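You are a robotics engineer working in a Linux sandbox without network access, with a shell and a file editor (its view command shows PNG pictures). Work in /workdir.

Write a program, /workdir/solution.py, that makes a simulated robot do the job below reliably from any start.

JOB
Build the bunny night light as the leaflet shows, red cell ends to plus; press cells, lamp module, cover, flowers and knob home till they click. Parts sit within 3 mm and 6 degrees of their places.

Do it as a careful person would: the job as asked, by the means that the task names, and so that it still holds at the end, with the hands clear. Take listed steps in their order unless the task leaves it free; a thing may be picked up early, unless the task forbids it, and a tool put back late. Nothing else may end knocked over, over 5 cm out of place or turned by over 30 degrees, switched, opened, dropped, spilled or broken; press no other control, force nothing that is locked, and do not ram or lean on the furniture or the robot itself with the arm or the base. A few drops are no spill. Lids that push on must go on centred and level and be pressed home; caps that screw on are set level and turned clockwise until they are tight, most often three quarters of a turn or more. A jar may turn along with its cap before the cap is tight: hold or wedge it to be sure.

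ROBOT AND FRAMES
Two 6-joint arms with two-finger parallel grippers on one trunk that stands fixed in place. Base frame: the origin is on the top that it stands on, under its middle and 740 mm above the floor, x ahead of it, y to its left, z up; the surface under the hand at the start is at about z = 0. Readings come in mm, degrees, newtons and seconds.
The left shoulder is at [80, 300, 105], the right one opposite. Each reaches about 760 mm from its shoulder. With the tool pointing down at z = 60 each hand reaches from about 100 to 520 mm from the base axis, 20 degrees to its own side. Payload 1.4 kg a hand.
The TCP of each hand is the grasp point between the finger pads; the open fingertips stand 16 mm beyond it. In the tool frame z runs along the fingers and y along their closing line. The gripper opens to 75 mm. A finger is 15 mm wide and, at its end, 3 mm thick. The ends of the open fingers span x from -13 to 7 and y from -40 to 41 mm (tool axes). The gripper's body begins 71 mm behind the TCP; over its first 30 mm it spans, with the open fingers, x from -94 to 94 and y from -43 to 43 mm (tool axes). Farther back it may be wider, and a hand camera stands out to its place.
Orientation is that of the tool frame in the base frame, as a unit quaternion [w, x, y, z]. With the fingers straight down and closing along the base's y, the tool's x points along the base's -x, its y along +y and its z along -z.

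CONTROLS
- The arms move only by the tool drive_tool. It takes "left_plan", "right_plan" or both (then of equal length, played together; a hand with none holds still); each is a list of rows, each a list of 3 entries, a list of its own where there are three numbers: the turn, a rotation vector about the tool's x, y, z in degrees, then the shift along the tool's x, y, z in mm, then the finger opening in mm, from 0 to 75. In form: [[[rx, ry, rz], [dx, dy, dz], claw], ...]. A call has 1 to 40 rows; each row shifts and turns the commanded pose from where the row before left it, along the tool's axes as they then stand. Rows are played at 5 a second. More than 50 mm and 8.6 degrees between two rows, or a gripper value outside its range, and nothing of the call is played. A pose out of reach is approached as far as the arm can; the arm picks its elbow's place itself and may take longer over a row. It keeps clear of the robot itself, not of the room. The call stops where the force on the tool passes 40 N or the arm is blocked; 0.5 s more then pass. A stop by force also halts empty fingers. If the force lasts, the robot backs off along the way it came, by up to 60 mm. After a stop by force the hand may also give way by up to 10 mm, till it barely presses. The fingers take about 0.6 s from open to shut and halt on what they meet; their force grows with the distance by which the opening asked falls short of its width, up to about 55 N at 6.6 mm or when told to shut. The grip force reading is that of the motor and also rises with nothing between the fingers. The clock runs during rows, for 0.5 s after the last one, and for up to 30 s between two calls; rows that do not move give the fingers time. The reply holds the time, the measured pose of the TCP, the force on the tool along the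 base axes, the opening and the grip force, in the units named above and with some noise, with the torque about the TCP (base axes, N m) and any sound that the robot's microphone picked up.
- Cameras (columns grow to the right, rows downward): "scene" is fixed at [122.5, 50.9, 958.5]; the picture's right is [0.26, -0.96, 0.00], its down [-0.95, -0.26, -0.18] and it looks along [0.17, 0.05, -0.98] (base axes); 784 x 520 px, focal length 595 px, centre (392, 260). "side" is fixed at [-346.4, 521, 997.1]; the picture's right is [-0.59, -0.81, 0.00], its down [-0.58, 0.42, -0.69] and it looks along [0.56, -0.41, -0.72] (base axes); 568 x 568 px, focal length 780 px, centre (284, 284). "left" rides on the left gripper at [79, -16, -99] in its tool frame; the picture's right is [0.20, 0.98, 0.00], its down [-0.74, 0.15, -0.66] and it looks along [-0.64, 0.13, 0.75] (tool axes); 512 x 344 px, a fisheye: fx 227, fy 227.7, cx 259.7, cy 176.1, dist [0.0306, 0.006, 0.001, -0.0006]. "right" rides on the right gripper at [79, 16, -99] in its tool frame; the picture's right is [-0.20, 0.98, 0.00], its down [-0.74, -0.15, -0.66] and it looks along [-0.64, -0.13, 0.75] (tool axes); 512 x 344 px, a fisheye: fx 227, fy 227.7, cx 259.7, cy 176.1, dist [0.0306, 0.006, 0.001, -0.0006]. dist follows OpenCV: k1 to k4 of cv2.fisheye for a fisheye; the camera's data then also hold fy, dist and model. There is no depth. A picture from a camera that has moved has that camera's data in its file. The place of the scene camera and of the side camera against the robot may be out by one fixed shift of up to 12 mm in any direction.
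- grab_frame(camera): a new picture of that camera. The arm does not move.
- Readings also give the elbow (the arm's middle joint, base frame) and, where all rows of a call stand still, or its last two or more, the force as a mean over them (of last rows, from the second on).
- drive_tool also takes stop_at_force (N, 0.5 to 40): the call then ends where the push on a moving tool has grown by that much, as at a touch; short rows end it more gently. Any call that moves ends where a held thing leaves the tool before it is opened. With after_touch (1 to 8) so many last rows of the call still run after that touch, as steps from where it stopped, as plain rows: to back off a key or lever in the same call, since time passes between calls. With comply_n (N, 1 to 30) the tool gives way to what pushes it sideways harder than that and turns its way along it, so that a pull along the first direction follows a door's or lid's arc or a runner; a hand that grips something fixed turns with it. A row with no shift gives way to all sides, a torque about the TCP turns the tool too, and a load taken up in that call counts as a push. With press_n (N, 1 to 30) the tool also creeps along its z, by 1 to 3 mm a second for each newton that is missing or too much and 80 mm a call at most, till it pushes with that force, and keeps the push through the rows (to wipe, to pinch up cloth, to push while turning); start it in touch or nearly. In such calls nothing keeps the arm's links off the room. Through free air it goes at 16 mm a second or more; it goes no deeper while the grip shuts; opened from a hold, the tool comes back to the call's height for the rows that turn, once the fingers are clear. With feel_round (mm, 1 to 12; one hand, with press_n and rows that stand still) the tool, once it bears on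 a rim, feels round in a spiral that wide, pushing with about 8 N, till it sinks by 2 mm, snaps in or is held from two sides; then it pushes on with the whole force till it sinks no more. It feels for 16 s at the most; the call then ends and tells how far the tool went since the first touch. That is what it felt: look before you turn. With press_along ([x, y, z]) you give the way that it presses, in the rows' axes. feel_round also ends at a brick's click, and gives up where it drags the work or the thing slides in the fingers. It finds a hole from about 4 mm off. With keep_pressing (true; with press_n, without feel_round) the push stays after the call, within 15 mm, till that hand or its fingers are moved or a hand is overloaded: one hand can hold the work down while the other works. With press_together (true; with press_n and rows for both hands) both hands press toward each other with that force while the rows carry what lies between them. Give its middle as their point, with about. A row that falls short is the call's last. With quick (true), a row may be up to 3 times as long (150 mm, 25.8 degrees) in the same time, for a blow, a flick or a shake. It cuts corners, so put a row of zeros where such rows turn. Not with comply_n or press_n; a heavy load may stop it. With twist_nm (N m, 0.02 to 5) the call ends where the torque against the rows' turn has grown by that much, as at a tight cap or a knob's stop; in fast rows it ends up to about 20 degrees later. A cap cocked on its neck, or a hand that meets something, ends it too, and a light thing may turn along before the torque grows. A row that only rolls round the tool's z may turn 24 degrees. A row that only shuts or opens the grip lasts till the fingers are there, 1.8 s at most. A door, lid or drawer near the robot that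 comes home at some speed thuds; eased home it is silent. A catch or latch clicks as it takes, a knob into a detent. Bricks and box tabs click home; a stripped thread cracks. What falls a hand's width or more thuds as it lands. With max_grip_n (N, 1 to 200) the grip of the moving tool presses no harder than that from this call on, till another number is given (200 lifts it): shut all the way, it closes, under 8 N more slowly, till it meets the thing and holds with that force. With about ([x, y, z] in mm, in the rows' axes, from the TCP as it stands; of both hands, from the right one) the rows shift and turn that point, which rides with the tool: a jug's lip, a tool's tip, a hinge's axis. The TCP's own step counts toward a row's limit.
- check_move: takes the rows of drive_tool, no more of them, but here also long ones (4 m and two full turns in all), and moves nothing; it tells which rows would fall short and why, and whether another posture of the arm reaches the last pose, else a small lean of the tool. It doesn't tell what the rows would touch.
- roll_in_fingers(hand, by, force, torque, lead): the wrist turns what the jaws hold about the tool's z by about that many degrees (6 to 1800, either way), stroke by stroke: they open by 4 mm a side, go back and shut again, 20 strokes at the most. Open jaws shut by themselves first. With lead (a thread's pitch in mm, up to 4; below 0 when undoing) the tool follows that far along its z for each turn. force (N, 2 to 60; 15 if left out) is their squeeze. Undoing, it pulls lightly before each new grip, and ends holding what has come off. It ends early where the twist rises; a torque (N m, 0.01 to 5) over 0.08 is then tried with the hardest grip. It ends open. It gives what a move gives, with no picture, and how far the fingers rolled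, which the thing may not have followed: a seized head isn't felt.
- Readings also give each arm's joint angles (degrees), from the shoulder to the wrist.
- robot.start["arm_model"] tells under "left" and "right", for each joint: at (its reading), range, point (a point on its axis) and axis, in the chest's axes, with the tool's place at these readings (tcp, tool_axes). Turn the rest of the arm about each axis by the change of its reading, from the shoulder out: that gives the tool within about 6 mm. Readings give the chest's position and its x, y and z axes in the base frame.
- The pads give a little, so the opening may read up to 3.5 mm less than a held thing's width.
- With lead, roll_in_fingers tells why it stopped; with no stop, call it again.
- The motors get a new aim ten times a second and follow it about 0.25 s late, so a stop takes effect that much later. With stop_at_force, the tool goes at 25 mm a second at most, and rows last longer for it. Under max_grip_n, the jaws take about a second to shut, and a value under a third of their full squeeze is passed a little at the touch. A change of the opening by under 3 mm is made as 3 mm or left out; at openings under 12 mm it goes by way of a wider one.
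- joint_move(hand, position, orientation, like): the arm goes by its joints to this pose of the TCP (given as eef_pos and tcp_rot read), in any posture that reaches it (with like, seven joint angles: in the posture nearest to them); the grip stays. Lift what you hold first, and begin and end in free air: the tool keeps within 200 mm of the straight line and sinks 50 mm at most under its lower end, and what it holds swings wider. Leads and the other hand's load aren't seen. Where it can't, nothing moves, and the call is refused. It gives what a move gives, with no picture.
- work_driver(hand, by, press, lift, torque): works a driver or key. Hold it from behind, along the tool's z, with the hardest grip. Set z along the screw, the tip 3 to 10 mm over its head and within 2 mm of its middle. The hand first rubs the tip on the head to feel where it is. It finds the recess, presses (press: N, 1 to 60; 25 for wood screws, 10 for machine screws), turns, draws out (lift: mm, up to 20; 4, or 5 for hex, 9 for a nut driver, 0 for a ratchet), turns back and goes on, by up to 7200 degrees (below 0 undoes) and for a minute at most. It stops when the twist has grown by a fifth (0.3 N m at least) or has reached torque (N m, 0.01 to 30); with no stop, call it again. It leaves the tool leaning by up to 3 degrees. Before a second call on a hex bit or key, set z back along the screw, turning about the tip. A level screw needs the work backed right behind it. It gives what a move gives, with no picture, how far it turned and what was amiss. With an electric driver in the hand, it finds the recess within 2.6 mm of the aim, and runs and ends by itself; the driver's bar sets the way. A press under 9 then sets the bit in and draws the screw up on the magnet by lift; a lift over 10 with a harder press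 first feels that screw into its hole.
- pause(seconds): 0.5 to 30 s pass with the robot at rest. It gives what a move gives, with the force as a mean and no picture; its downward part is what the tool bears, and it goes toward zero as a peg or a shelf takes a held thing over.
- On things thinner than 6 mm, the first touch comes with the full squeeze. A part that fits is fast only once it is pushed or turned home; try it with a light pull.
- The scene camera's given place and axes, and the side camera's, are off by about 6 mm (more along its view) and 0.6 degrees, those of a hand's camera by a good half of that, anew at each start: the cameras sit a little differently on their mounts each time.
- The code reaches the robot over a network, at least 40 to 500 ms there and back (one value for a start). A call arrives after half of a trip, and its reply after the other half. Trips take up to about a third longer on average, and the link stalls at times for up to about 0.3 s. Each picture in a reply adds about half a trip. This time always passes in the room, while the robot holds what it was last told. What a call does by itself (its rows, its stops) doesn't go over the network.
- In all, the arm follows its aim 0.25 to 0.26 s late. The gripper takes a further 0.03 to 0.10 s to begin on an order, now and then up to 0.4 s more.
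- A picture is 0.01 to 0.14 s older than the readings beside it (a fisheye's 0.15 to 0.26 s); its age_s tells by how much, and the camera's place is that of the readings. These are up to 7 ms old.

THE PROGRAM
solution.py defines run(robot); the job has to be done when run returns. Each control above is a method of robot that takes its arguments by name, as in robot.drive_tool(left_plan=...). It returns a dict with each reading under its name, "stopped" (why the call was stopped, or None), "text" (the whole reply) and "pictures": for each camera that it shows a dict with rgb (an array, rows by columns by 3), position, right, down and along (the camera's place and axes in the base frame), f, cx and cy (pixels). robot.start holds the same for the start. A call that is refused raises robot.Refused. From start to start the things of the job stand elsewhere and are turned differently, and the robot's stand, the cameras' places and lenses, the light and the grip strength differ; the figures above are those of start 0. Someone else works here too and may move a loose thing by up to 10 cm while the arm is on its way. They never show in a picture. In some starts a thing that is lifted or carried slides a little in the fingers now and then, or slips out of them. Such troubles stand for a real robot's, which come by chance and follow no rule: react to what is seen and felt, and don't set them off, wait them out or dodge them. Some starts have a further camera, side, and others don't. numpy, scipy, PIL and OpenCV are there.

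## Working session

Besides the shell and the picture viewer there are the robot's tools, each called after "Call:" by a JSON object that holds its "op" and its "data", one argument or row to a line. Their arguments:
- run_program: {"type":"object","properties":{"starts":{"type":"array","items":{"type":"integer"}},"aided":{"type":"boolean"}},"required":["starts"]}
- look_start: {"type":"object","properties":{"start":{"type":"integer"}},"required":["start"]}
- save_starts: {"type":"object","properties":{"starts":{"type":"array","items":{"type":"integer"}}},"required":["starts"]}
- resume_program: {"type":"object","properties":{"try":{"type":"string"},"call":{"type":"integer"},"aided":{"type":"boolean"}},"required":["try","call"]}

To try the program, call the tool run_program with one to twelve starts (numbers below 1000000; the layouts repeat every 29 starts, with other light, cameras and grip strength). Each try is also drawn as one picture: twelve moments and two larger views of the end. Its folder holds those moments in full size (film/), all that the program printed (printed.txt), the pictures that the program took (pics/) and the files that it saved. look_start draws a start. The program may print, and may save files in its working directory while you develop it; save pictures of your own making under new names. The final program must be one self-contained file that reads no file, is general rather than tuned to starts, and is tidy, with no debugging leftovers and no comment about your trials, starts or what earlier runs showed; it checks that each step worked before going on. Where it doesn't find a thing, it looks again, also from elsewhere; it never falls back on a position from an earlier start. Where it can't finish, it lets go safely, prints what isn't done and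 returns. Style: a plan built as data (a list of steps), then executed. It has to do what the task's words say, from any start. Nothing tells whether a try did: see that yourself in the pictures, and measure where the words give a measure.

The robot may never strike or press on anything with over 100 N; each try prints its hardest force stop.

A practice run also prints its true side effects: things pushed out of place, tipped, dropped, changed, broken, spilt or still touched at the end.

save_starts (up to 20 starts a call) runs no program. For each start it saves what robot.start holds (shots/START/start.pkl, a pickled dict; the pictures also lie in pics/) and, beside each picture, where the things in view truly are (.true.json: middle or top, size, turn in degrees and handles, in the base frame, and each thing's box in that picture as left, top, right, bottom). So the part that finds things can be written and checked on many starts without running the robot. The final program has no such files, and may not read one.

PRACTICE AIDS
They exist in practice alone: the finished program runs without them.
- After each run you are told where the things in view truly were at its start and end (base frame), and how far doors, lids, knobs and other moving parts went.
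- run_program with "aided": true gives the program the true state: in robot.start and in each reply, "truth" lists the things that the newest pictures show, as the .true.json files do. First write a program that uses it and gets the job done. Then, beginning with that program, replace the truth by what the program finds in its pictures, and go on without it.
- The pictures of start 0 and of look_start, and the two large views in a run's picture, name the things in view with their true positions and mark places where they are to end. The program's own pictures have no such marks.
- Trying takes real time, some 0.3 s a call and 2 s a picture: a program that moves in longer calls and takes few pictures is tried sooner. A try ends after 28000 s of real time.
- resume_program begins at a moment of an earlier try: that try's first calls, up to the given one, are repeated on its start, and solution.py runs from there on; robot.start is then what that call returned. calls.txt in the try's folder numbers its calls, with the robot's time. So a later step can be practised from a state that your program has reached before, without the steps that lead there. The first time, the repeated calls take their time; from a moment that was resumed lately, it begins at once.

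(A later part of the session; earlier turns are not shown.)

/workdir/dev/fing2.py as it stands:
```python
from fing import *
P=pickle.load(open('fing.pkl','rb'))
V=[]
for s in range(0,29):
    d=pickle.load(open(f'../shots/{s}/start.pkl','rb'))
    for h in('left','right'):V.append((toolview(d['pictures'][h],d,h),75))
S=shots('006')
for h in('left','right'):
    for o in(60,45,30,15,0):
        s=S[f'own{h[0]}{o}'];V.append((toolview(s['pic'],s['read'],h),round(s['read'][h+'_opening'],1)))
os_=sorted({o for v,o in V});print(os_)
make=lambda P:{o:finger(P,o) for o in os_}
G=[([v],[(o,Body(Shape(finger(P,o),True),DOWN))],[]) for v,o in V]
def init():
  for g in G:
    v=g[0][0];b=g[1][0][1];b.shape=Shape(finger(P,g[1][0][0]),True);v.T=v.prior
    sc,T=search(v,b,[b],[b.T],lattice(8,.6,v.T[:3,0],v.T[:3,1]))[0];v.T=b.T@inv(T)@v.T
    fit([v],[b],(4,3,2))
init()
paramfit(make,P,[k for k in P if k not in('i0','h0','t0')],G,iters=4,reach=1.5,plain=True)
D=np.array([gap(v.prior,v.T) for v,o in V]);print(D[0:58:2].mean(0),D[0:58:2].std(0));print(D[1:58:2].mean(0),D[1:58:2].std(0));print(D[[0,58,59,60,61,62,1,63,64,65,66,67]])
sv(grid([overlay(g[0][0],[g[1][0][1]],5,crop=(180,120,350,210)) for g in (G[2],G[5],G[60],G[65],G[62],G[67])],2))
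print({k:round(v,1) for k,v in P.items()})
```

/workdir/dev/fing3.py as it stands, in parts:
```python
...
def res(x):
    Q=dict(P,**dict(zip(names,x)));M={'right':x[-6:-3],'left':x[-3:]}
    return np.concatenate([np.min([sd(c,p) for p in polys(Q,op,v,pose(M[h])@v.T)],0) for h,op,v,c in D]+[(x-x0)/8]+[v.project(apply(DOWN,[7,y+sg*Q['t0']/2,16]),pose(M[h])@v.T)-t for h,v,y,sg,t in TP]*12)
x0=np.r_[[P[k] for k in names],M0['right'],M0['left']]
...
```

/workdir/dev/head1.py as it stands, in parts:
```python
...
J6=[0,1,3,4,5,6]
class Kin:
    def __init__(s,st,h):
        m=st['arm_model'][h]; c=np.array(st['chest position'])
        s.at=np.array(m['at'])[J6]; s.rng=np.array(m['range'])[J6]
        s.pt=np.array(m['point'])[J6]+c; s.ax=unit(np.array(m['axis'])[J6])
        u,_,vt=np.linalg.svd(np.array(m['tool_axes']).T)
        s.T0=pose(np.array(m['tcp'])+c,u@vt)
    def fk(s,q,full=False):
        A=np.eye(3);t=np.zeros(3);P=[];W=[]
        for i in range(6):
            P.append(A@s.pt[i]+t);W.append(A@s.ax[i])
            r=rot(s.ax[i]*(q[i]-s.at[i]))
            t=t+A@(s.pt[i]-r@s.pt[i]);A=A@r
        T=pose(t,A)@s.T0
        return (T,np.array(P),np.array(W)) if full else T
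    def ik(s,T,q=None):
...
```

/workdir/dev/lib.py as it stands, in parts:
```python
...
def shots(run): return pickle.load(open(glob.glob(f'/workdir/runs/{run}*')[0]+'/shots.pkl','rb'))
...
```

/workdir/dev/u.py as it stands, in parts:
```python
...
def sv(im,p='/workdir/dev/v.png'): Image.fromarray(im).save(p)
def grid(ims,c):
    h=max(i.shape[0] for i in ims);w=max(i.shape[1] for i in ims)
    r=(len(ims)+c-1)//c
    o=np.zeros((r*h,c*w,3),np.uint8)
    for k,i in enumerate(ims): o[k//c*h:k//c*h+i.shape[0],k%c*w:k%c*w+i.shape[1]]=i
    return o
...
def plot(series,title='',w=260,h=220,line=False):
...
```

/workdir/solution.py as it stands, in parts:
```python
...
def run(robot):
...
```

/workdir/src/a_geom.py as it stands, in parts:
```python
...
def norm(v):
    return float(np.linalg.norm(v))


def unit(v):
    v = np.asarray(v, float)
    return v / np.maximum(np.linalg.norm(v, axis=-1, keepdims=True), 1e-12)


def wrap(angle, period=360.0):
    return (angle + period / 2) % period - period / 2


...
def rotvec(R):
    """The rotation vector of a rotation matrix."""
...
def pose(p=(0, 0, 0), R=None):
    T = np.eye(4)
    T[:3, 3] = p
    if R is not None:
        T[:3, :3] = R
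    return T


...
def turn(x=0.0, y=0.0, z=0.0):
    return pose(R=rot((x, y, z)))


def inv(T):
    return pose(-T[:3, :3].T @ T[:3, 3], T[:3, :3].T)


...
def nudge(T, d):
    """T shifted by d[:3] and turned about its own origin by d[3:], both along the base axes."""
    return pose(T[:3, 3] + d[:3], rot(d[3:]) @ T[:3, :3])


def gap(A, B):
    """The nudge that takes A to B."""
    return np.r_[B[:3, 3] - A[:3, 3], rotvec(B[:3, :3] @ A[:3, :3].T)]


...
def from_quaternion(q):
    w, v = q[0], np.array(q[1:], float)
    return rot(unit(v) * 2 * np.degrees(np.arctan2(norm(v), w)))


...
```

View /workdir/dev/v.png

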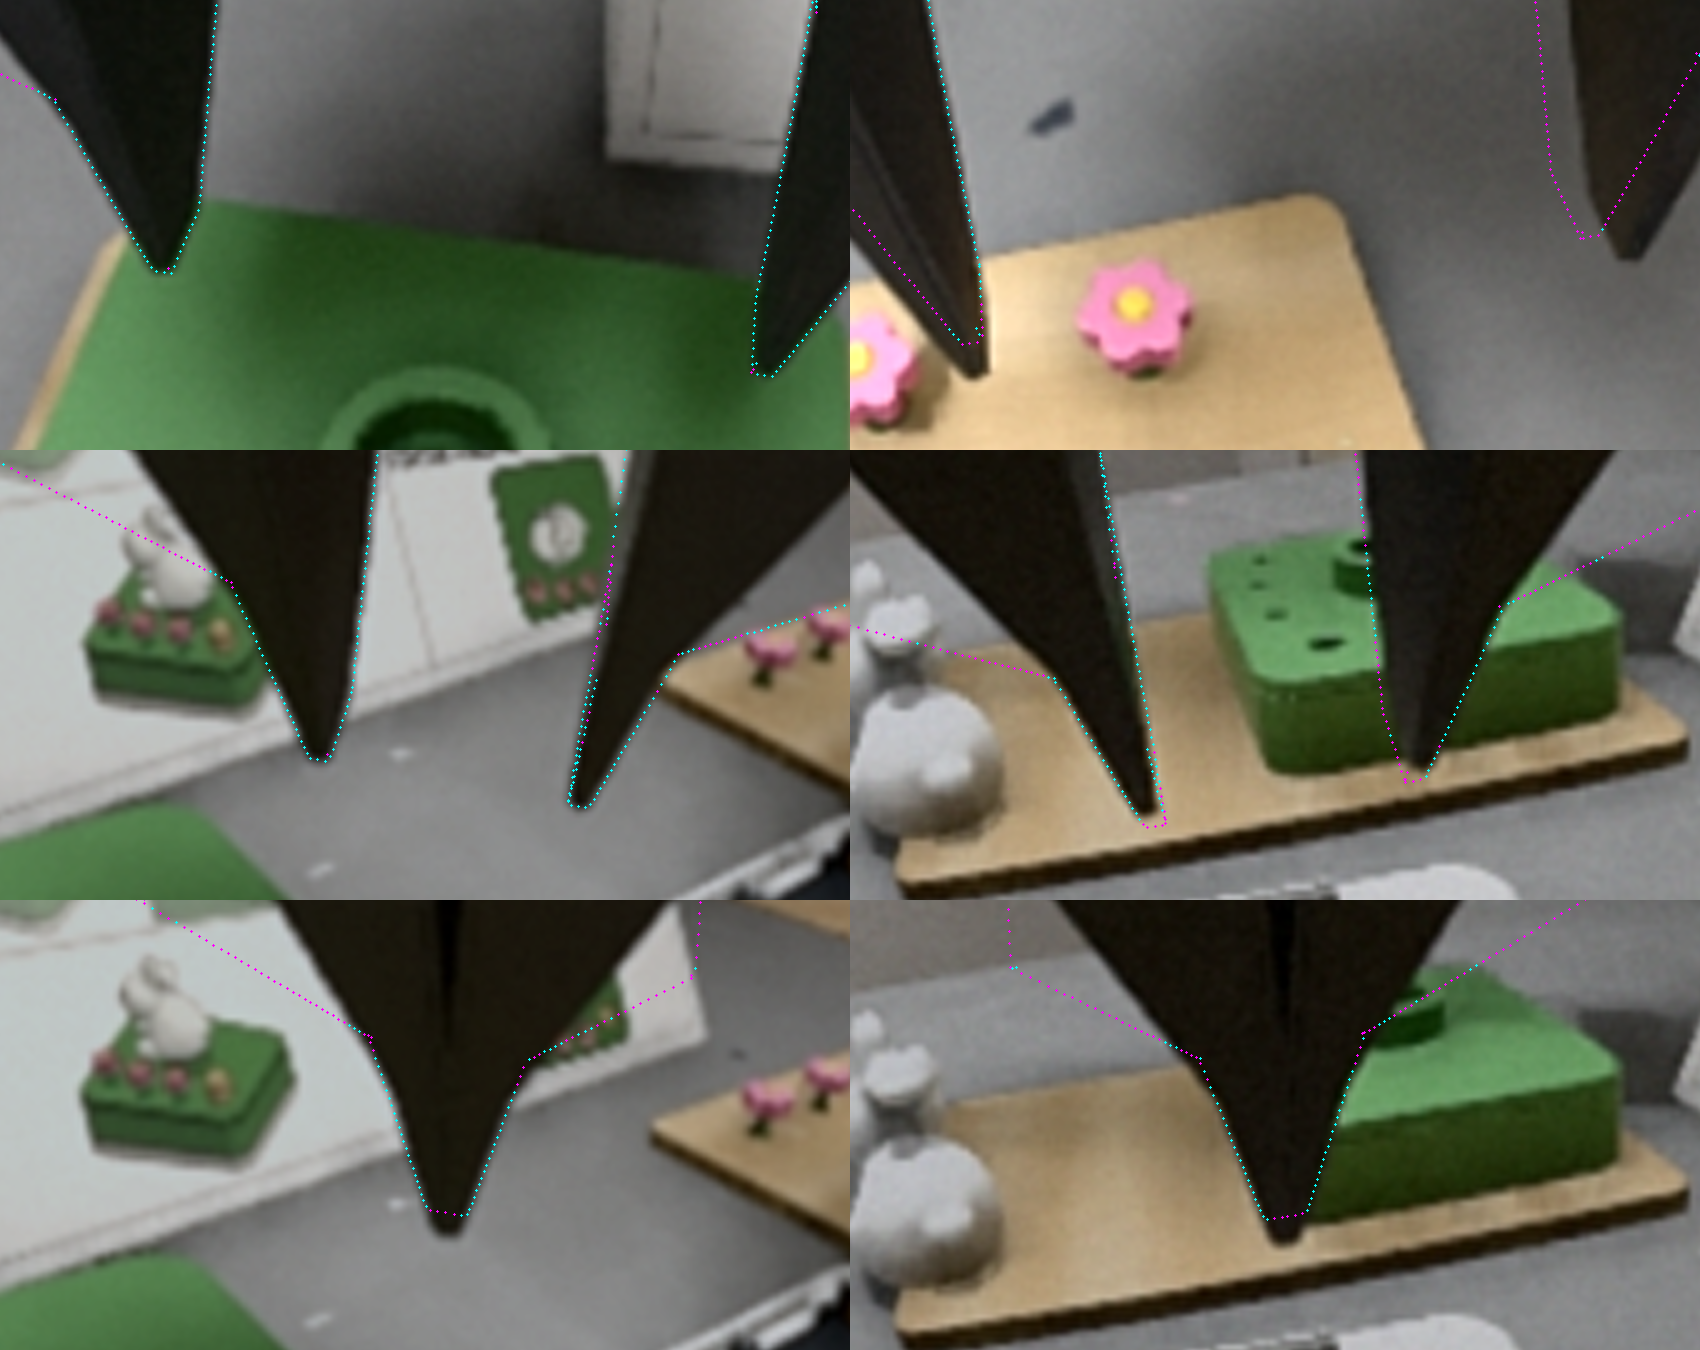

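```bash
cd /workdir/dev && sed -i 's/^P=dict(l0=-5,h0=3.*/P=dict(l0=-6,h0=4,t0=1.4,zk=-9,l1=-27,h1=3,t1=6.8,l2=-55,h2=3,t2=20.6,i0=0,i1=0.3,i2=3)/' fing.py && sed -i "s/apply(DOWN,\[7,y+sg/apply(DOWN,[Q['h0'],y+sg/; s/^M0=.*/M0={'right':[3.4,-3,-3],'left':[-.5,2.2,1]}/" fing3.py && python fing3.py && python fing2.py
```

```text
{'l0': -5.35, 'h0': 4, 't0': 2.72, 'zk': -10.42, 'l1': -28.28, 'h1': 4.18, 't1': 7.01, 'l2': -55.01, 'h2': 3.18, 't2': 22.41, 'i0': 0, 'i1': 0.13, 'i2': 1.73} [ 5.72 -2.96 -3.44  1.62  2.1   1.82] 0.3722857303386048
[0.0, 15.0, 29.9, 45.1, 60.1, 75]
0 n 15680 mad 0.301 seen 0.659 step 0.64
1 n 15704 mad 0.281 seen 0.672 step 0.51
2 n 15696 mad 0.261 seen 0.678 step 0.33
3 n 15691 mad 0.244 seen 0.673 step 0.34
l0=-7.07(0.15), zk=-9.22(0.13), l1=-29.46(0.17), h1=3.75(0.11), t1=7.21(0.08), l2=-56.36(0.19), h2=3.58(0.09), t2=22.19(0.08), i1=0.62(0.05), i2=2.24(0.06)
[ 1.99  0.7   0.09  0.17 -0.13  0.06] [2.63 1.39 2.44 0.18 0.1  0.11]
[ 1.99  0.76 -0.38 -0.05 -0.15  0.02] [2.07 1.87 2.52 0.16 0.11 0.09]
[[ 0.92  1.45  3.13 -0.03 -0.14  0.19]
 [ 0.7   1.66  2.91 -0.11 -0.1   0.24]
 [ 0.98  1.68  2.11 -0.09 -0.13  0.22]
 [ 2.28  2.2  -0.01 -0.08  0.05  0.17]
 [ 1.99  2.45  0.5  -0.12 -0.02 -0.  ]
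 [-0.05  1.92  0.86 -0.01  0.01  0.09]
 [ 4.73 -2.24 -2.05 -0.3  -0.31  0.02]
 [ 4.81 -2.2  -2.76 -0.3  -0.18 -0.05]
 [ 4.95 -1.88 -2.46 -0.25 -0.2  -0.15]
 [ 4.94 -1.87 -2.59 -0.22 -0.17 -0.18]
 [ 3.01 -2.43  0.03 -0.13 -0.2   0.25]
 [-0.21 -1.3   1.75 -0.14 -0.07 -0.03]]
{'l0': -7.1, 'h0': 4, 't0': 2.7, 'zk': -9.2, 'l1': -29.5, 'h1': 3.8, 't1': 7.2, 'l2': -56.4, 'h2': 3.6, 't2': 22.2, 'i0': 0, 'i1': 0.6, 'i2': 2.2}
```

View /workdir/dev/v.png

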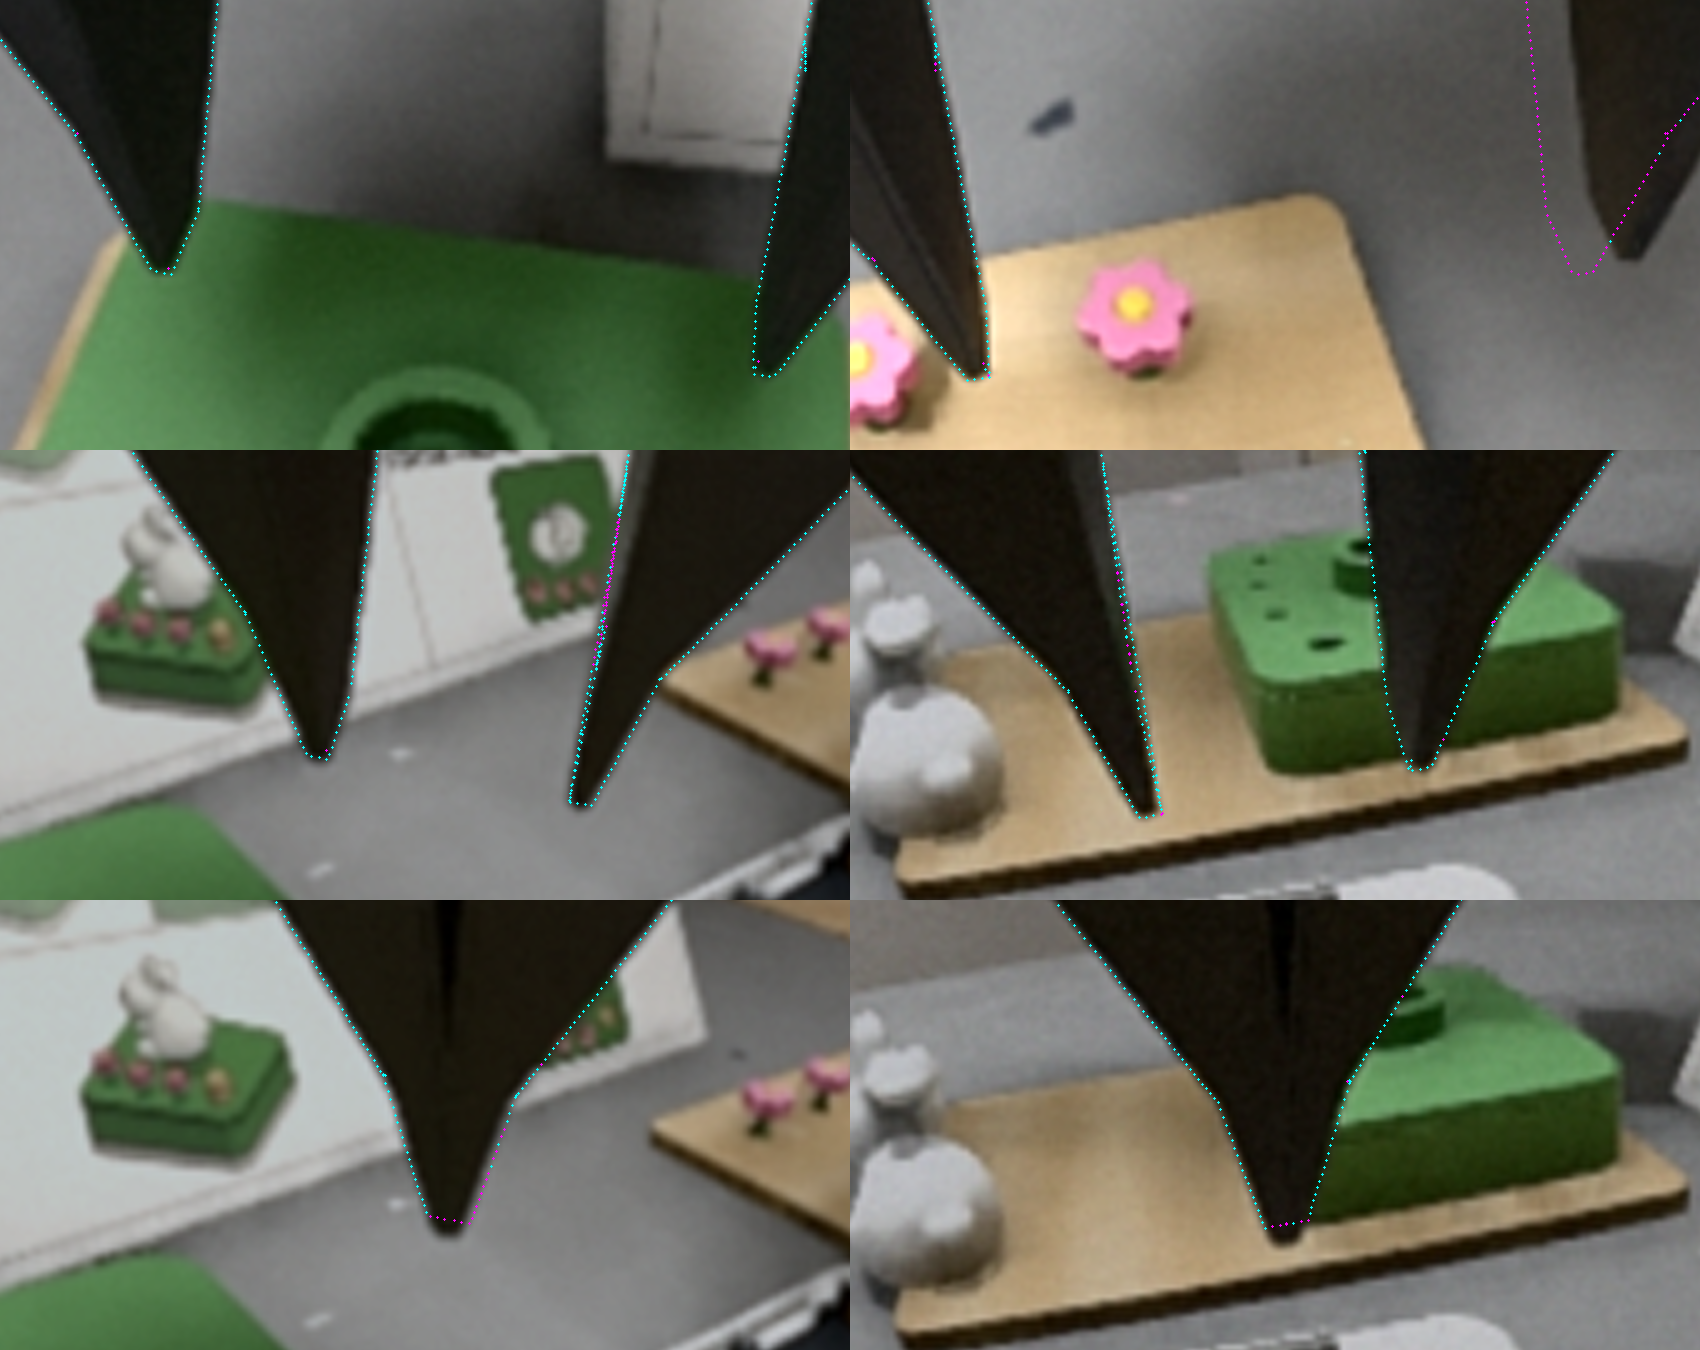

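```bash
cd /workdir/dev && cat > t.py <<'E'
from lib import *
ims=[]
for run in('006_start0','005_start9'):
    S=shots(run);k=Kin(S['start'],'right');X=[];Y=[]
    for l in S['log']:
        if l[0]!='right':continue
        r=l[3];q0=np.array(r['right_joint angles'])[J6];qc=k.ik(l[1][-1],q0);qr=k.ik(l[2],q0)
        A,P,W=k.fk(qr,True);F=np.array(r['right_force']);M=np.array(r['right_moment'])
        tau=np.cross(W,(A[:3,3]-P)/1000)@F+W@M
        if np.abs(qc-qr).max()<8:X.append(qc-qr);Y.append(tau)
    X=np.array(X);Y=np.array(Y)
    ims+=[plot([(X[:,j],Y[:,j])],f'j{j}',260,260) for j in range(6)]
    if run[2]=='6':
        for l in S['log'][-14:]:print(l[1][-1][:3,3],gap(l[1][-1],l[2]),l[3]['right_force'],l[3]['right_moment'],l[3]['stopped'])
sv(grid(ims,6))
E
python t.py; cat ../runs/004_start0/printed.txt | cut -c1-170 | tail -30
```

```text
[310. 200. 150.] [ 2.5   2.5  -0.1   0.42  0.27  1.02] [-0.1, -0.2, -0.2] [-0.02, 0.03, 0.01] None
[310. 200. 150.] [2.4  2.4  0.3  0.32 0.16 0.76] [0.3, -0.3, 0.5] [0.01, -0.01, 0.0] None
[310. 200. 150.] [2.4  2.3  0.2  0.32 0.16 0.76] [-0.1, 0.5, -0.2] [-0.01, 0.0, 0.0] None
[310. 200. 150.] [2.6  2.   0.1  0.26 0.16 0.49] [0.5, -0.2, -0.4] [-0.01, 0.0, 0.02] None
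[310. 200. 150.] [2.5  1.9  0.2  0.26 0.16 0.49] [-0.2, 0.4, -0.8] [-0.01, -0.03, -0.03] None
[310. 200. 150.] [2.4  1.5  0.1  0.17 0.16 0.31] [-1.2, 0.6, -0.9] [0.02, -0.01, -0.01] None
[320. 130. 150.] [-0.1   2.8   0.7  -0.2  -0.1   0.35] [-0.1, 0.9, -0.8] [-0.02, 0.03, 0.01] None
[320.  10. 100.] [-3.4  -8.8   8.7  12.67 -0.16  0.41] [-0.8, -1.1, -1.4] [0.01, 0.01, 0.01] None
[320.  10. 100.] [-4.5  -7.6   9.8  11.77 -4.52 40.68] [-1.0, -1.3, -0.1] [0.03, 0.03, 0.02] None
[320.  10. 100.] [-4.5  -7.6   9.8   9.85 -9.34 85.48] [-1.1, -0.8, -1.0] [0.04, -0.01, 0.0] None
[320.  10. 100.] [-4.3  -7.9   9.6   9.85 -9.22 85.49] [-1.4, -1.5, -0.6] [0.02, 0.01, -0.01] None
[320.  10. 100.] [ -4.3   -7.9    9.6    6.36 -14.02 130.24] [-1.0, -1.2, -1.2] [0.01, 0.03, 0.03] None
[320.  10. 100.] [ -3.5   -7.4    9.7    6.25 -14.28 130.22] [-0.1, 0.1, 0.8] [0.0, -0.02, 0.01] None
[320.  10. 100.] [ -3.5   -8.5    6.9   11.26   5.02 -45.07] [0.6, 0.7, 0.7] [0.0, 0.04, -0.03] None
2 -1 [0.  0.  0.1] [0. 0. 0.] [-0.5, 0.2, -1.0]
2 -1 [ 0.1 -0.  -0.1] [0. 0. 0.] [-0.6, -0.6, -0.3]
2 -1 [-0.  -0.3 -0.7] [0. 0. 0.] [-0.8, -0.8, -0.1]
right want [310.  35.  75.] err [ 0.6 -0.9  2.2] [ 0.2 -0.3 -0.2] F [-1.6, -2.2, -0.8] op 75.0 0.0 q [51.9, 45.5, 0.0, 52.0, 82.2, 90.0, 12.1]
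right want [310.  31.  75.] err [-2.5 -0.5 -7.1] [-1.3  1.   0.8] F [0.1, -1.4, -0.7] op 75.0 0.0 q [48.7, 41.7, 0.0, 60.9, 79.0, 90.2, 47.9]
right want [310.  21.  75.] err [ 0.2  0.9 -1.2] [-0.1 -0.1  0.1] F [1.5, 0.9, 0.5] op 75.0 0.1 q [46.2, 33.2, 0.0, 73.2, 73.7, 90.2, 76.0]
right want [306.  25.  75.] err [ 3.9 -0.9  1.5] [ 0.2 -0.3 -1.3] F [1.0, 1.1, 0.8] op 75.0 0.2 q [55.8, 40.8, 0.0, 60.3, 78.7, 90.2, -32.9]
right want [300.  25.  75.] err [ 0.4 -0.9 -0.2] [-0.4  0.2 -0.2] F [1.6, 0.5, -0.1] op 75.0 0.2 q [59.5, 32.6, 0.0, 73.9, 73.9, 90.1, -75.3]
right want [306. -10.  45.] err [-0.9  2.4  4.6] [ 0.9 -0.7  1.3] F [-0.2, 0.2, 1.0] op 75.0 0.0 q [54.1, 32.4, 0.0, 79.9, 66.6, 90.0, -37.2]
right want [300.   0.  55.] err [ 0.2 -1.6  0.3] [ 0.5 -0.3 -0.1] F [0.4, -0.5, 0.5] op 75.0 0.1 q [50.5, 35.5, 0.0, 73.7, 70.2, 89.9, 5.6]
right want [320. -20. 100.] err [-0.5  1.6 -3.7] [-0.7  0.6  0. ] F [-1.2, -0.2, -1.3] op 75.0 0.0 q [44.6, 35.7, 0.0, 64.2, 80.9, 90.0, 24.6]
right want [ 330. -150.   80.] err [1.  0.7 0.7] [-0.3  0.2 -0.7] F [0.0, 0.2, 0.0] op 75.0 0.0 q [27.9, 18.8, 0.0, 92.8, 68.8, 90.2, 8.6]
right want [ 340. -116.   50.] err [ 0.2 -1.9  6.4] [ 0.7 -1.   0.1] F [0.2, -0.5, 0.6] op 75.0 0.2 q [29.3, 22.3, 0.0, 93.4, 63.2, 89.9, 29.2]
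right want [ 350. -211.   75.] err [ 1.7  4.  -7.1] [-0.2  0.3 -0.2] F [1.0, 0.3, 0.5] op 75.0 0.1 q [15.5, 18.2, 0.0, 96.5, 65.7, 90.1, 15.7]
right want [ 330. -190.   75.] err [-1.5 -3.5  1.8] [-0.   0.5 -0.5] F [0.6, 0.8, 0.7] op 75.0 0.0 q [26.3, 12.8, 0.0, 101.4, 66.3, 89.8, -33.1]
right want [ 330. -230.   75.] err [-0.4  0.8  0.1] [-0.   0.4  1.2] F [0.7, -0.2, 0.1] op 75.0 0.1 q [6.5, 6.4, 0.0, 109.3, 64.8, 90.0, 65.3]
right want [ 420. -147.   60.] err [ 0.3 -2.6  2.3] [ 0.5 -1.1 -1. ] F [-1.8, -0.5, -0.8] op 75.0 0.0 q [20.3, 35.8, 0.0, 71.5, 71.5, 89.9, 21.3]
right want [ 455. -158.   55.] err [-2.5  2.6  1.1] [0.  0.  0.2] F [-2.0, 0.0, -0.5] op 75.0 0.0 q [18.3, 45.4, 0.0, 57.1, 77.6, 90.0, 18.1]
right want [ 420. -147.   60.] err [ 3.3 -2.2 -5.4] [-0.7  1.4 -0.2] F [1.5, 1.0, 1.2] op 75.0 0.0 q [26.9, 37.2, 0.0, 71.4, 73.0, 90.0, -42.9]
right want [ 330. -280.  120.] err [3.1 2.7 1.3] [ 0.3 -1.1  1. ] F [0.9, 0.0, 0.1] op 75.0 0.0 q [4.1, 8.9, 0.0, 95.6, 74.3, 89.7, 3.1]
left want [381. 245. 100.] err [ 1.4  0.7 -2.8] [-0.3  0.9 -0.1] F [1.0, -0.9, 0.5] op 75.0 0.0 q [8.2, 22.7, 0.0, 83.8, 74.4, 89.5, 8.1]
left want [381. 245.  75.] err [0.7 0.8 1.1] [-0.1 -0.2  0.3] F [1.3, 0.1, 1.3] op 75.0 0.1 q [8.4, 21.9, 0.0, 89.5, 68.4, 90.0, 8.7]
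left want [381. 245.  80.] err [-1.  -0.8 -1.3] [0.4 0.2 0.7] F [1.0, -0.1, -0.3] op 75.0 0.1 q [16.3, 17.8, 0.0, 94.5, 67.9, 90.3, -53.0]
left want [381. 245.  80.] err [-0.6 -0.4  2.5] [ 0.3 -0.4 -1.1] F [0.9, -0.8, -0.7] op 75.0 0.2 q [2.6, 14.4, 0.0, 98.0, 67.3, 90.3, 71.5]
left want [330. 245. 120.] err [ 0.4  0.4 -1.8] [0.2 0.  1.1] F [1.2, -0.1, 0.2] op 75.0 0.1 q [9.8, 10.2, 0.0, 95.0, 74.8, 90.2, 10.9]
left want [230. 200. 120.] err [1.9 1.9 1.1] [-0.2 -0.3 -0.5] F [1.6, -0.2, 0.7] op 75.0 0.1 q [24.5, -8.0, 0.0, 112.8, 74.8, 89.9, 24.0]
left want [217. 200. 120.] err [ 0.  -2.8  2. ] [-0.4 -0.4  0.4] F [0.8, -0.2, -0.5] op 75.0 0.1 q [39.8, -11.0, 0.0, 115.1, 75.3, 89.8, -29.9]
left want [217. 200. 120.] err [-0.9 -0.5  0.3] [-0.1  0.2  0.2] F [0.3, 0.0, 0.5] op 75.0 0.0 q [46.2, -19.1, 0.0, 121.5, 77.7, 89.8, -83.6]
  !! ['left hand out of reach, approached as far as the arm can: row 6 (row 6: joint 6 at its end (1 is at the shoulder); short by 1.0 mm and 6.0 degrees)'] None
left want [217. 200. 120.] err [-3.7 -1.4  0.7] [ -0.1  -0.2 138.2] F [0.6, -1.0, 0.4] op 75.0 0.1 q [46.0, -24.9, 0.0, 124.9, 80.1, 90.1, -115.8]
```

View /workdir/dev/v.png

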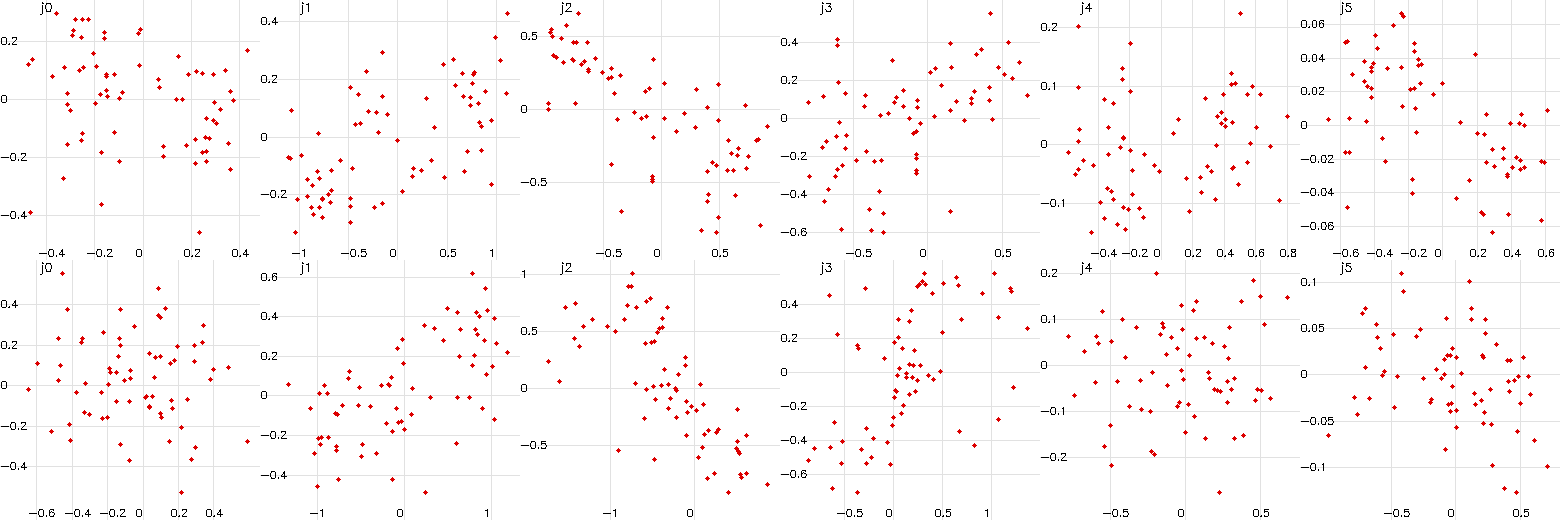

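```bash
cd /workdir && cat > src/d_chain.py <<'E'


# ----------------------------------------------------------------------------
# Kinematics, from the robot's own model of its arms.
# ----------------------------------------------------------------------------

JOINTS = [0, 1, 3, 4, 5, 6]  # the readings of the six joints that move
DOWN = turn(y=180)  # the tool with its fingers straight down


class Chain:
    """Forward and inverse kinematics of one arm; both take whole arrays of postures or poses."""

    def __init__(self, start, side):
        model, chest = start["arm_model"][side], np.array(start["chest position"])
        self.home, self.range = np.array(model["at"])[JOINTS], np.array(model["range"])[JOINTS]
        self.points, self.axes = np.array(model["point"])[JOINTS] + chest, unit(model["axis"])[JOINTS]
        self.skews = np.cross(np.eye(3), self.axes[:, None])
        u, _, vt = np.linalg.svd(np.array(model["tool_axes"]).T)
        self.tool = pose(np.array(model["tcp"]) + chest, u @ vt)

    def forward(self, q):
        """The tool's pose, and its Jacobian (mm and degrees for each degree)."""
        angles = np.radians(np.asarray(q, float) - self.home)[..., None, None]
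        T, points, axes = np.eye(4), [], []
        for k, (point, axis, skew) in enumerate(zip(self.points, self.axes, self.skews)):
            R = np.eye(3) + np.sin(angles[..., k, :, :]) * skew + (1 - np.cos(angles[..., k, :, :])) * skew @ skew
            step = np.zeros(R.shape[:-2] + (4, 4))
            step[..., :3, :3], step[..., :3, 3], step[..., 3, 3] = R, point - R @ point, 1
            T = T @ step
            points.append(T[..., :3, :3] @ point + T[..., :3, 3])
            axes.append(T[..., :3, :3] @ axis)
        T, points, axes = T @ self.tool, np.stack(points, -2), np.stack(axes, -2)
        J = np.concatenate([np.radians(np.cross(axes, T[..., None, :3, 3] - points)), axes], -1)
        return T, np.swapaxes(J, -1, -2)

    def inverse(self, T, near=None):
        """The posture for a tool pose (NaN where there is none), nearest to `near` if that is given."""
        T = np.asarray(T)
        if near is None:
            q = np.zeros(T.shape[:-2] + (6,)) + self.home
            q[..., 0] = self.bearing(T[..., :3, 3] - 100 * T[..., :3, 2])
            q[..., 5] = wrap(q[..., 0] - np.degrees(np.arctan2(-T[..., 0, 1], T[..., 1, 1])))
        else:
            q = np.zeros(T.shape[:-2] + (6,)) + near
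        weight = np.array([1, 1, 1, 3.5, 3.5, 3.5])
        for _ in range(40):
            now, J = self.forward(q)
            twist = np.cross(now[..., :3, :3], T[..., :3, :3], axis=-2).sum(-1) / 2
            error = np.concatenate([T[..., :3, 3] - now[..., :3, 3], np.degrees(twist)], -1) * weight
            if np.abs(error).max() < 0.003:
                break
            Jt = np.swapaxes(J, -1, -2) * weight
            step = np.linalg.solve(Jt @ np.swapaxes(Jt, -1, -2) + 0.01 * np.eye(6), Jt @ error[..., None])[..., 0]
            q = q + step / np.maximum(np.abs(step).max(-1, keepdims=True) / 20, 1)
        return np.where(np.abs(error).max(-1, keepdims=True) < 0.1, q, np.nan)

    def bearing(self, point):
        """The direction of a point, seen from the arm's foot."""
        d = np.asarray(point)[..., :2] - self.points[0, :2]
        return np.degrees(np.arctan2(d[..., 1], d[..., 0]))

    def margin(self, q):
        """How far the posture is from the nearest end of a joint."""
        return np.nan_to_num(np.minimum(q - self.range[:, 0], self.range[:, 1] - q).min(-1), nan=-180.0)
E
cd dev && python - <<'E'
from lib import *
S=shots('006');c=Chain(S['start'],'right');k=Kin(S['start'],'right')
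print(c.home,c.range.T,c.points,c.axes,c.tool,sep='\n')
q=np.random.uniform([-30,-20,40,30,60,-110],[70,60,120,85,120,110],(500,6));T,J=c.forward(q);print(np.abs(T[3]-k.fk(q[3])).max())
t=time.time();q2=c.inverse(T);print(time.time()-t,(np.abs(q2-q).max(1)<.1).mean(),np.isnan(q2[:,0]).mean())
t=time.time();print(c.inverse(T[0],q[0]+3)-q[0],time.time()-t)
E
```

```text
[ 0.5  26.33 73.78 81.9  89.6   0.55]
[[-148.  -88.    2.  -88.    2. -118.]
 [ 173.  118.  175.   88.  178.  118.]]
[[  59.9 -299.8   63.9]
 [  79.9 -299.6  104.8]
 [ 197.  -298.6  341.5]
 [ 448.7 -296.4  357.5]
 [ 485.6 -296.1  282.2]
 [ 444.9 -296.2  248.3]]
[[ 0.    0.    1.  ]
 [-0.01  1.    0.  ]
 [-0.01  1.    0.  ]
 [-0.01  1.    0.  ]
 [-1.   -0.01  0.03]
 [-0.03  0.01 -1.  ]]
[[  -1.      0.     -0.03  396.3 ]
 [   0.      1.      0.01 -295.3 ]
 [   0.04    0.01   -1.    118.9 ]
 [   0.      0.      0.      1.  ]]
5.684341886080802e-14
0.05413246154785156 0.948 0.002
[-0. -0.  0. -0. -0. -0.] 0.0008585453033447266
```

```bash
cd /workdir && cat > dev/e1.py <<'E'
import pickle
np.set_printoptions(precision=2,suppress=True,linewidth=160)
def tool(p,yaw=0,tilt=0): return pose(p)@turn(z=yaw)@turn(y=-tilt)@DOWN
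class A:
    def __init__(s,robot,h):
        s.rb=robot;s.h=h;s.c=Chain(robot.start,h);s.op=75;s.log=[];s.take(robot.start);s.aim=s.T
    def take(s,r):
        s.r=r;s.T=pose(r[s.h+'_eef_pos'],from_quaternion(r[s.h+'_tcp_rot']));s.q=s.c.inverse(s.T,np.array(r[s.h+'_joint angles'])[JOINTS])
        ex=[l for l in r['text'].split('\n') if not l.startswith(('left_','right_','chest','t:')) and 'joints allow' not in l]
        if (ex or r['stopped']) and r is not s.rb.start: print('  !!',ex,r['stopped'])
    def play(s,Ts,tag='',**k):
        rows=[];c=s.aim
        for T in Ts:
            D=inv(c)@T;rows.append([rotvec(D).tolist(),D[:3,3].tolist(),s.op]);c=T
        s.take(s.rb.drive_tool(**{s.h+'_plan':rows},**k));s.aim=c
        s.log.append((tag,s.c.inverse(c,s.q),s.q,{k:v for k,v in s.r.items() if k not in('pictures','text')}))
    def pq(s,qs,tag='',**k): s.play(s.c.forward(np.array(qs))[0],tag,**k)
    def jm(s,T):
        v=rotvec(T);a=np.radians(norm(v))/2
        s.take(s.rb.joint_move(hand=s.h,position=T[:3,3].tolist(),orientation=[float(np.cos(a))]+(unit(v)*np.sin(a)).tolist()));s.aim=T
    def go(s,T,step=30,tag='',**k):
        c=s.aim;d=gap(c,T);n=int(max(norm(d[:3])/step,norm(d[3:])/7))+1
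        s.play([nudge(c,d*(i+1)/n) for i in range(n)]+[T],tag,**k)
def run(robot):
    a=A(robot,'right');rng=np.random.default_rng(1);R={}
    T0=tool((420,-40,90),30,10);a.jm(tool((400,-280,120),0,5));a.go(T0);q0=a.c.inverse(T0)
    DB=np.array([.3,.85,.65,.5,.4,.4]);SG=np.array([1,1,-1,1,1,1])
    def rec(n,qs):R.setdefault(n,[]).append(np.r_[a.q-qs,gap(a.c.forward(qs)[0],a.T)[:3]])
    for trial in range(10):
        qs=q0+rng.uniform(-2,2,6)
        for n,amps in(('d8',[1.6,-1.45,1.3,-1.15,1,-.85,.7,-.5,0]),('d16',list(np.linspace(1.7,.5,16)*(-1)**np.arange(16))+[0]),('slow',list(np.repeat(np.linspace(1.5,.6,8)*(-1)**np.arange(8),2))+[0]),('big',list(np.linspace(2.6,.5,22)*(-1)**np.arange(22))+[0])):
            a.pq([qs+rng.choice([-2,2],6),qs,qs],'reset');rec('plain',qs)
            a.pq([qs+x*DB*SG for x in amps],n);rec(n,qs)
        a.pq([qs+rng.choice([-2,2],6),qs,qs],'reset')
        db=np.stack([DB,DB])*.9
        for it in range(5):
            e=qs-a.q;sg=np.sign(e)*(np.abs(e)>[.05,.06,.08,.1,.12,.2]);side=(e>0).astype(int)
            k=np.where(sg!=0,qs+sg*db[side,range(6)],a.q)
            a.pq([k,k,k],'kick');e2=qs-a.q
            db[side,range(6)]+=np.clip(e2*sg,-.3,.3)*.8;rec(f'kick{it}',qs)
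    for n,v in R.items():v=np.array(v);print(n,'mean',v.mean(0),'sd',v.std(0))
    # stiffness in contact
    a.op=0
    for tilt in(0,25):
        T=tool((430,-400,60),0,tilt);a.go(pose((0,0,50))@T);a.go(T);a.go(pose((0,0,-60))@T,5,stop_at_force=4);P=a.T;print('touch',P[:3,3],a.r['right_force'])
        a.aim=P;a.go(pose((0,0,25))@P);qs=a.c.inverse(a.aim);a.pq([qs+x*DB*SG for x in[1.6,-1.45,1.3,-1.15,1,-.85,.7,-.5,0]]);print('aim-read after stop',gap(a.aim,a.T))
        a.jm(pose((0,0,30))@P);a.go(P,8);qp=a.c.inverse(P)
        for dz in(10,20,30,40):
            a.go(pose((0,0,-dz))@P,5,'press');print(dz,gap(P,a.T),a.r['right_force'],a.r['right_moment'])
        qb=a.c.inverse(a.aim)
        for j in range(6):
            for d in(1,2,0,-1,-2,0):a.pq([qb+np.eye(6)[j]*d*(.6 if j==0 else 1)]*4,'stiff')
        a.go(pose((0,0,30))@P,10);a.go(pose((0,0,4))@P,10)
        a.play([a.aim]*10,press_n=20,press_along=(a.T[:3,:3].T@[0,0,-1]).tolist());print('press_n',gap(P,a.T),a.r['right_force'],a.r['right_moment'],a.r['text'][-300:])
        a.go(pose((0,0,90))@a.aim);qs=a.c.inverse(a.aim);a.pq([qs+x*DB*SG for x in[1.6,-1.45,1.3,-1.15,1,-.85,.7,-.5,0]]);print('aim-read after press',gap(a.aim,a.T))
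        a.jm(pose((0,0,60))@P)
    pickle.dump(dict(log=a.log,start={k:v for k,v in robot.start.items() if k!='pictures'}),open('shots.pkl','wb'))
E
cat src/a_geom.py src/d_chain.py dev/e1.py > solution.py
```

```text
(no output)
```

Call:
{"op": "run_program", "data": {
  "starts": [0],
  "aided": true
}}

```text
start 0: the program ran to its end; ended at 452 s after 248 calls; force stops 0; side effects: none; picture: runs/008_start0/film.png
truly, at the start (base frame, mm): night light base middle [306.0, 31.0, 29.0], turned -91.0 degrees; yellow diffuser middle [384.0, -213.0, 27.0], turned -85.0 degrees; hollow bunny shade middle [217.0, 200.0, 47.0], turned -71.0 degrees; battery cell middle [298.0, -117.0, 16.0], turned -87.0 degrees; battery cell middle [343.0, -115.0, 16.0], turned -87.0 degrees; lamp module middle [319.0, -211.0, 25.0], turned -87.0 degrees; green lamp cover middle [381.0, 245.0, 32.0], turned -89.0 degrees; wooden dimmer knob middle [397.0, -147.0, 18.0], turned -87.0 degrees; pink flower peg middle [450.0, -103.0, 16.0], turned -87.0 degrees; pink flower peg middle [454.0, -158.0, 16.0], turned -87.0 degrees; pink flower peg middle [457.0, -213.0, 16.0], turned -87.0 degrees; night light cover board middle [331.0, 245.0, 5.0], turned -89.0 degrees; night light fittings board middle [376.0, -168.0, 6.0], turned -87.0 degrees; night light leaflet middle [609.0, 37.0, 133.0], turned -82.0 degrees
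truly, at the end (base frame, mm): night light base middle [306.0, 31.0, 29.0], turned -91.0 degrees; yellow diffuser middle [384.0, -213.0, 27.0], turned -85.0 degrees; hollow bunny shade middle [217.0, 200.0, 47.0], turned -71.0 degrees; battery cell middle [298.0, -117.0, 16.0], turned -87.0 degrees; battery cell middle [343.0, -115.0, 16.0], turned -87.0 degrees; lamp module middle [319.0, -211.0, 25.0], turned -87.0 degrees; green lamp cover middle [381.0, 245.0, 32.0], turned -89.0 degrees; wooden dimmer knob middle [370.0, -95.0, 18.0], turned -81.0 degrees; pink flower peg middle [450.0, -103.0, 16.0], turned -87.0 degrees; pink flower peg middle [454.0, -158.0, 16.0], turned -87.0 degrees; pink flower peg middle [457.0, -213.0, 16.0], turned -87.0 degrees; night light cover board middle [331.0, 245.0, 5.0], turned -89.0 degrees; night light fittings board middle [376.0, -168.0, 6.0], turned -87.0 degrees; night light leaflet middle [609.0, 37.0, 133.0], turned -82.0 degrees
0.    0.02 -0.06  0.09 -0.02 -0.02 -0.18 -0.09  0.15] sd [0.09 0.13 0.34 0.26 0.11 0.12 0.64 1.01 1.21]
  !! ["stopped in row 14 (right hand): the force on the tool changed by as much as was asked; the commanded pose now lies on the row's line, as far along as the tool got"] stopped in row 14 (right hand): the force on the tool changed by as much as was asked; the commanded pose now lies on the row's line, as far along as the tool got
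touch [ 431.4 -399.7   16.1] [0.0, 0.0, -0.7]
aim-read after stop [-0.6  -0.5  -2.4  -0.11  0.34 -0.  ]
10 [ 2.   -0.4  -0.3  -0.35 -0.92  0.12] [-0.3, 0.4, 4.7] [0.02, 0.02, -0.01]
20 [ 1.9  -0.7  -0.6  -0.35 -0.92  0.12] [2.3, -0.4, 9.4] [0.03, 0.06, 0.03]
30 [ 1.7  -1.   -1.3  -0.46 -1.26  0.12] [0.8, 0.4, 14.9] [0.03, 0.03, 0.0]
40 [ 1.7  -1.1  -1.7  -0.46 -1.49  0.12] [0.2, -0.2, 17.5] [0.03, 0.08, 0.0]
press_n [ 0.9  -1.5  -1.6  -0.69 -1.26  0.46] [-0.2, 0.0, 15.5] [0.03, 0.06, -0.01] ht_gripper_force: 42.9
right_joint angles: [-13.4, 36.3, 0.0, 81.6, 60.3, 90.6, -13.8]
right_elbow: [232.1, -340.9, 318.1]
right joints allow a turn about the tool's z of: [130.0, -100.0]
chest position: [-0.1, 0.2, 104.8]
chest axes: [[1.0, 0.0, 0.0002], [0.0, 1.0, -0.0002], [-0.0002, 0.0002, 1.0]]
aim-read after press [ -0.5    0.5  -43.6    0.     0.46   0.11]
  !! ["stopped in row 13 (right hand): the force on the tool changed by as much as was asked; the commanded pose now lies on the row's line, as far along as the tool got"] stopped in row 13 (right hand): the force on the tool changed by as much as was asked; the commanded pose now lies on the row's line, as far along as the tool got
touch [ 429.8 -399.4   14.5] [0.0, 0.1, 0.3]
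aim-read after stop [-1.5  -0.4  -1.4   0.42  0.25  0.21]
10 [ 2.   -0.8  -0.4  -0.05 -0.47  0.23] [-2.4, -0.4, 5.7] [-0.01, 0.01, 0.03]
20 [ 2.   -1.   -0.9  -0.05 -0.47  0.23] [-5.5, 1.4, 15.1] [-0.01, 0.05, 0.02]
30 [ 1.8  -0.8  -1.3  -0.19 -0.94  0.31] [-7.0, 1.3, 18.3] [0.04, 0.1, 0.0]
40 [ 1.5  -0.9  -1.8  -0.28 -1.42  0.18] [-11.2, 1.5, 22.7] [0.03, 0.09, 0.02]
press_n [ 2.1  -0.5  -1.6   0.11 -1.28  0.03] [-7.7, 1.3, 17.8] [0.06, 0.1, 0.03] t_gripper_force: 42.9
right_joint angles: [-16.4, 16.1, 0.0, 113.7, 24.7, 83.1, -14.7]
right_elbow: [149.0, -326.0, 358.9]
right joints allow a turn about the tool's z of: [140.0, -100.0]
chest position: [-0.1, 0.2, 104.8]
chest axes: [[1.0, 0.0, 0.0002], [0.0, 1.0, -0.0002], [-0.0002, 0.0002, 1.0]]
aim-read after press [  0.1    1.3  -36.2    0.11   0.11   0.02]
```

```bash
cd /workdir/dev && head -11 ../runs/008_start0/printed.txt && cat > t.py <<'E'
from lib import *
S=shots('008');c=Chain(S['start'],'right');X=[];Y=[]
for tag,qc,qr,r in S['log']:
    if tag not in('press','stiff'):continue
    T,J=c.forward(qr);tau=np.degrees(J[:3]).T@np.array(r.get('right_mean force',r['right_force']))/1000+J[3:].T@r['right_moment']
    X.append(qc-qr);Y.append(-tau)
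X=np.array(X);Y=np.array(Y)
for j in range(6):print(j,np.polyfit(X[:,j],Y[:,j],1),np.polyfit(X[:,j],Y[:,j],1)[0]*57.3)
sv(grid([plot([(X[:40,j],Y[:40,j]),(X[40:,j],Y[40:,j])],f'j{j}',400,300) for j in range(6)],3))
E
python t.py
```

```text
plain mean [-0.    0.15 -0.11  0.33 -0.04  0.02 -0.91 -0.48 -0.63] sd [0.32 0.6  0.99 0.58 0.31 0.35 2.22 2.42 4.43]
d8 mean [ 0.08  0.27 -0.37  0.41 -0.04  0.03 -0.77  0.34 -0.4 ] sd [0.07 0.22 0.3  0.2  0.05 0.15 0.68 0.35 1.56]
d16 mean [ 0.04  0.29 -0.39  0.46 -0.1  -0.01 -0.81  0.15 -0.42] sd [0.07 0.14 0.55 0.4  0.09 0.11 0.58 0.7  2.41]
slow mean [ 0.04  0.2  -0.08  0.26 -0.05 -0.11 -0.96 -0.2  -1.11] sd [0.09 0.22 0.22 0.2  0.07 0.11 0.75 0.58 1.38]
big mean [ 0.09  0.24 -0.33  0.4  -0.05 -0.02 -0.93  0.38 -0.3 ] sd [0.08 0.18 0.27 0.22 0.08 0.13 0.45 0.58 1.44]
kick0 mean [ 0.01  0.19 -0.11  0.13 -0.09 -0.02 -0.38  0.14 -0.9 ] sd [0.1  0.33 0.62 0.32 0.14 0.12 0.96 0.87 1.43]
kick1 mean [ 0.02  0.22 -0.38  0.32  0.08 -0.09  0.05 -0.1   0.02] sd [0.1  0.21 0.21 0.16 0.15 0.11 0.61 1.   1.08]
kick2 mean [-0.    0.13 -0.09  0.22 -0.1  -0.05 -0.67 -0.21 -0.59] sd [0.11 0.26 0.64 0.37 0.07 0.1  1.29 0.93 1.55]
kick3 mean [ 0.05  0.01 -0.04  0.12 -0.03 -0.07 -0.53  0.11  0.15] sd [0.08 0.13 0.35 0.33 0.11 0.12 1.18 0.73 1.15]
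kick4 mean [-0.    0.02 -0.06  0.09 -0.02 -0.02 -0.18 -0.09  0.15] sd [0.09 0.13 0.34 0.26 0.11 0.12 0.64 1.01 1.21]
  !! ["stopped in row 14 (right hand): the force on the tool changed by as much as was asked; the commanded pose now lies on the row's line, as far along as the tool got"] stopped in row 14 (right hand): the force on the tool changed by as much as was asked; the commanded pose now lies on the row's line, as far along as the tool got
0 [ 0.99 -0.06] 56.61433585173385
1 [1.1  1.39] 62.926271492134596
2 [1.02 0.61] 58.16097177882606
3 [0.21 0.13] 12.271176708681658
4 [ 0.13 -0.05] 7.258142705333073
5 [ 0.08 -0.03] 4.361412120136892
```

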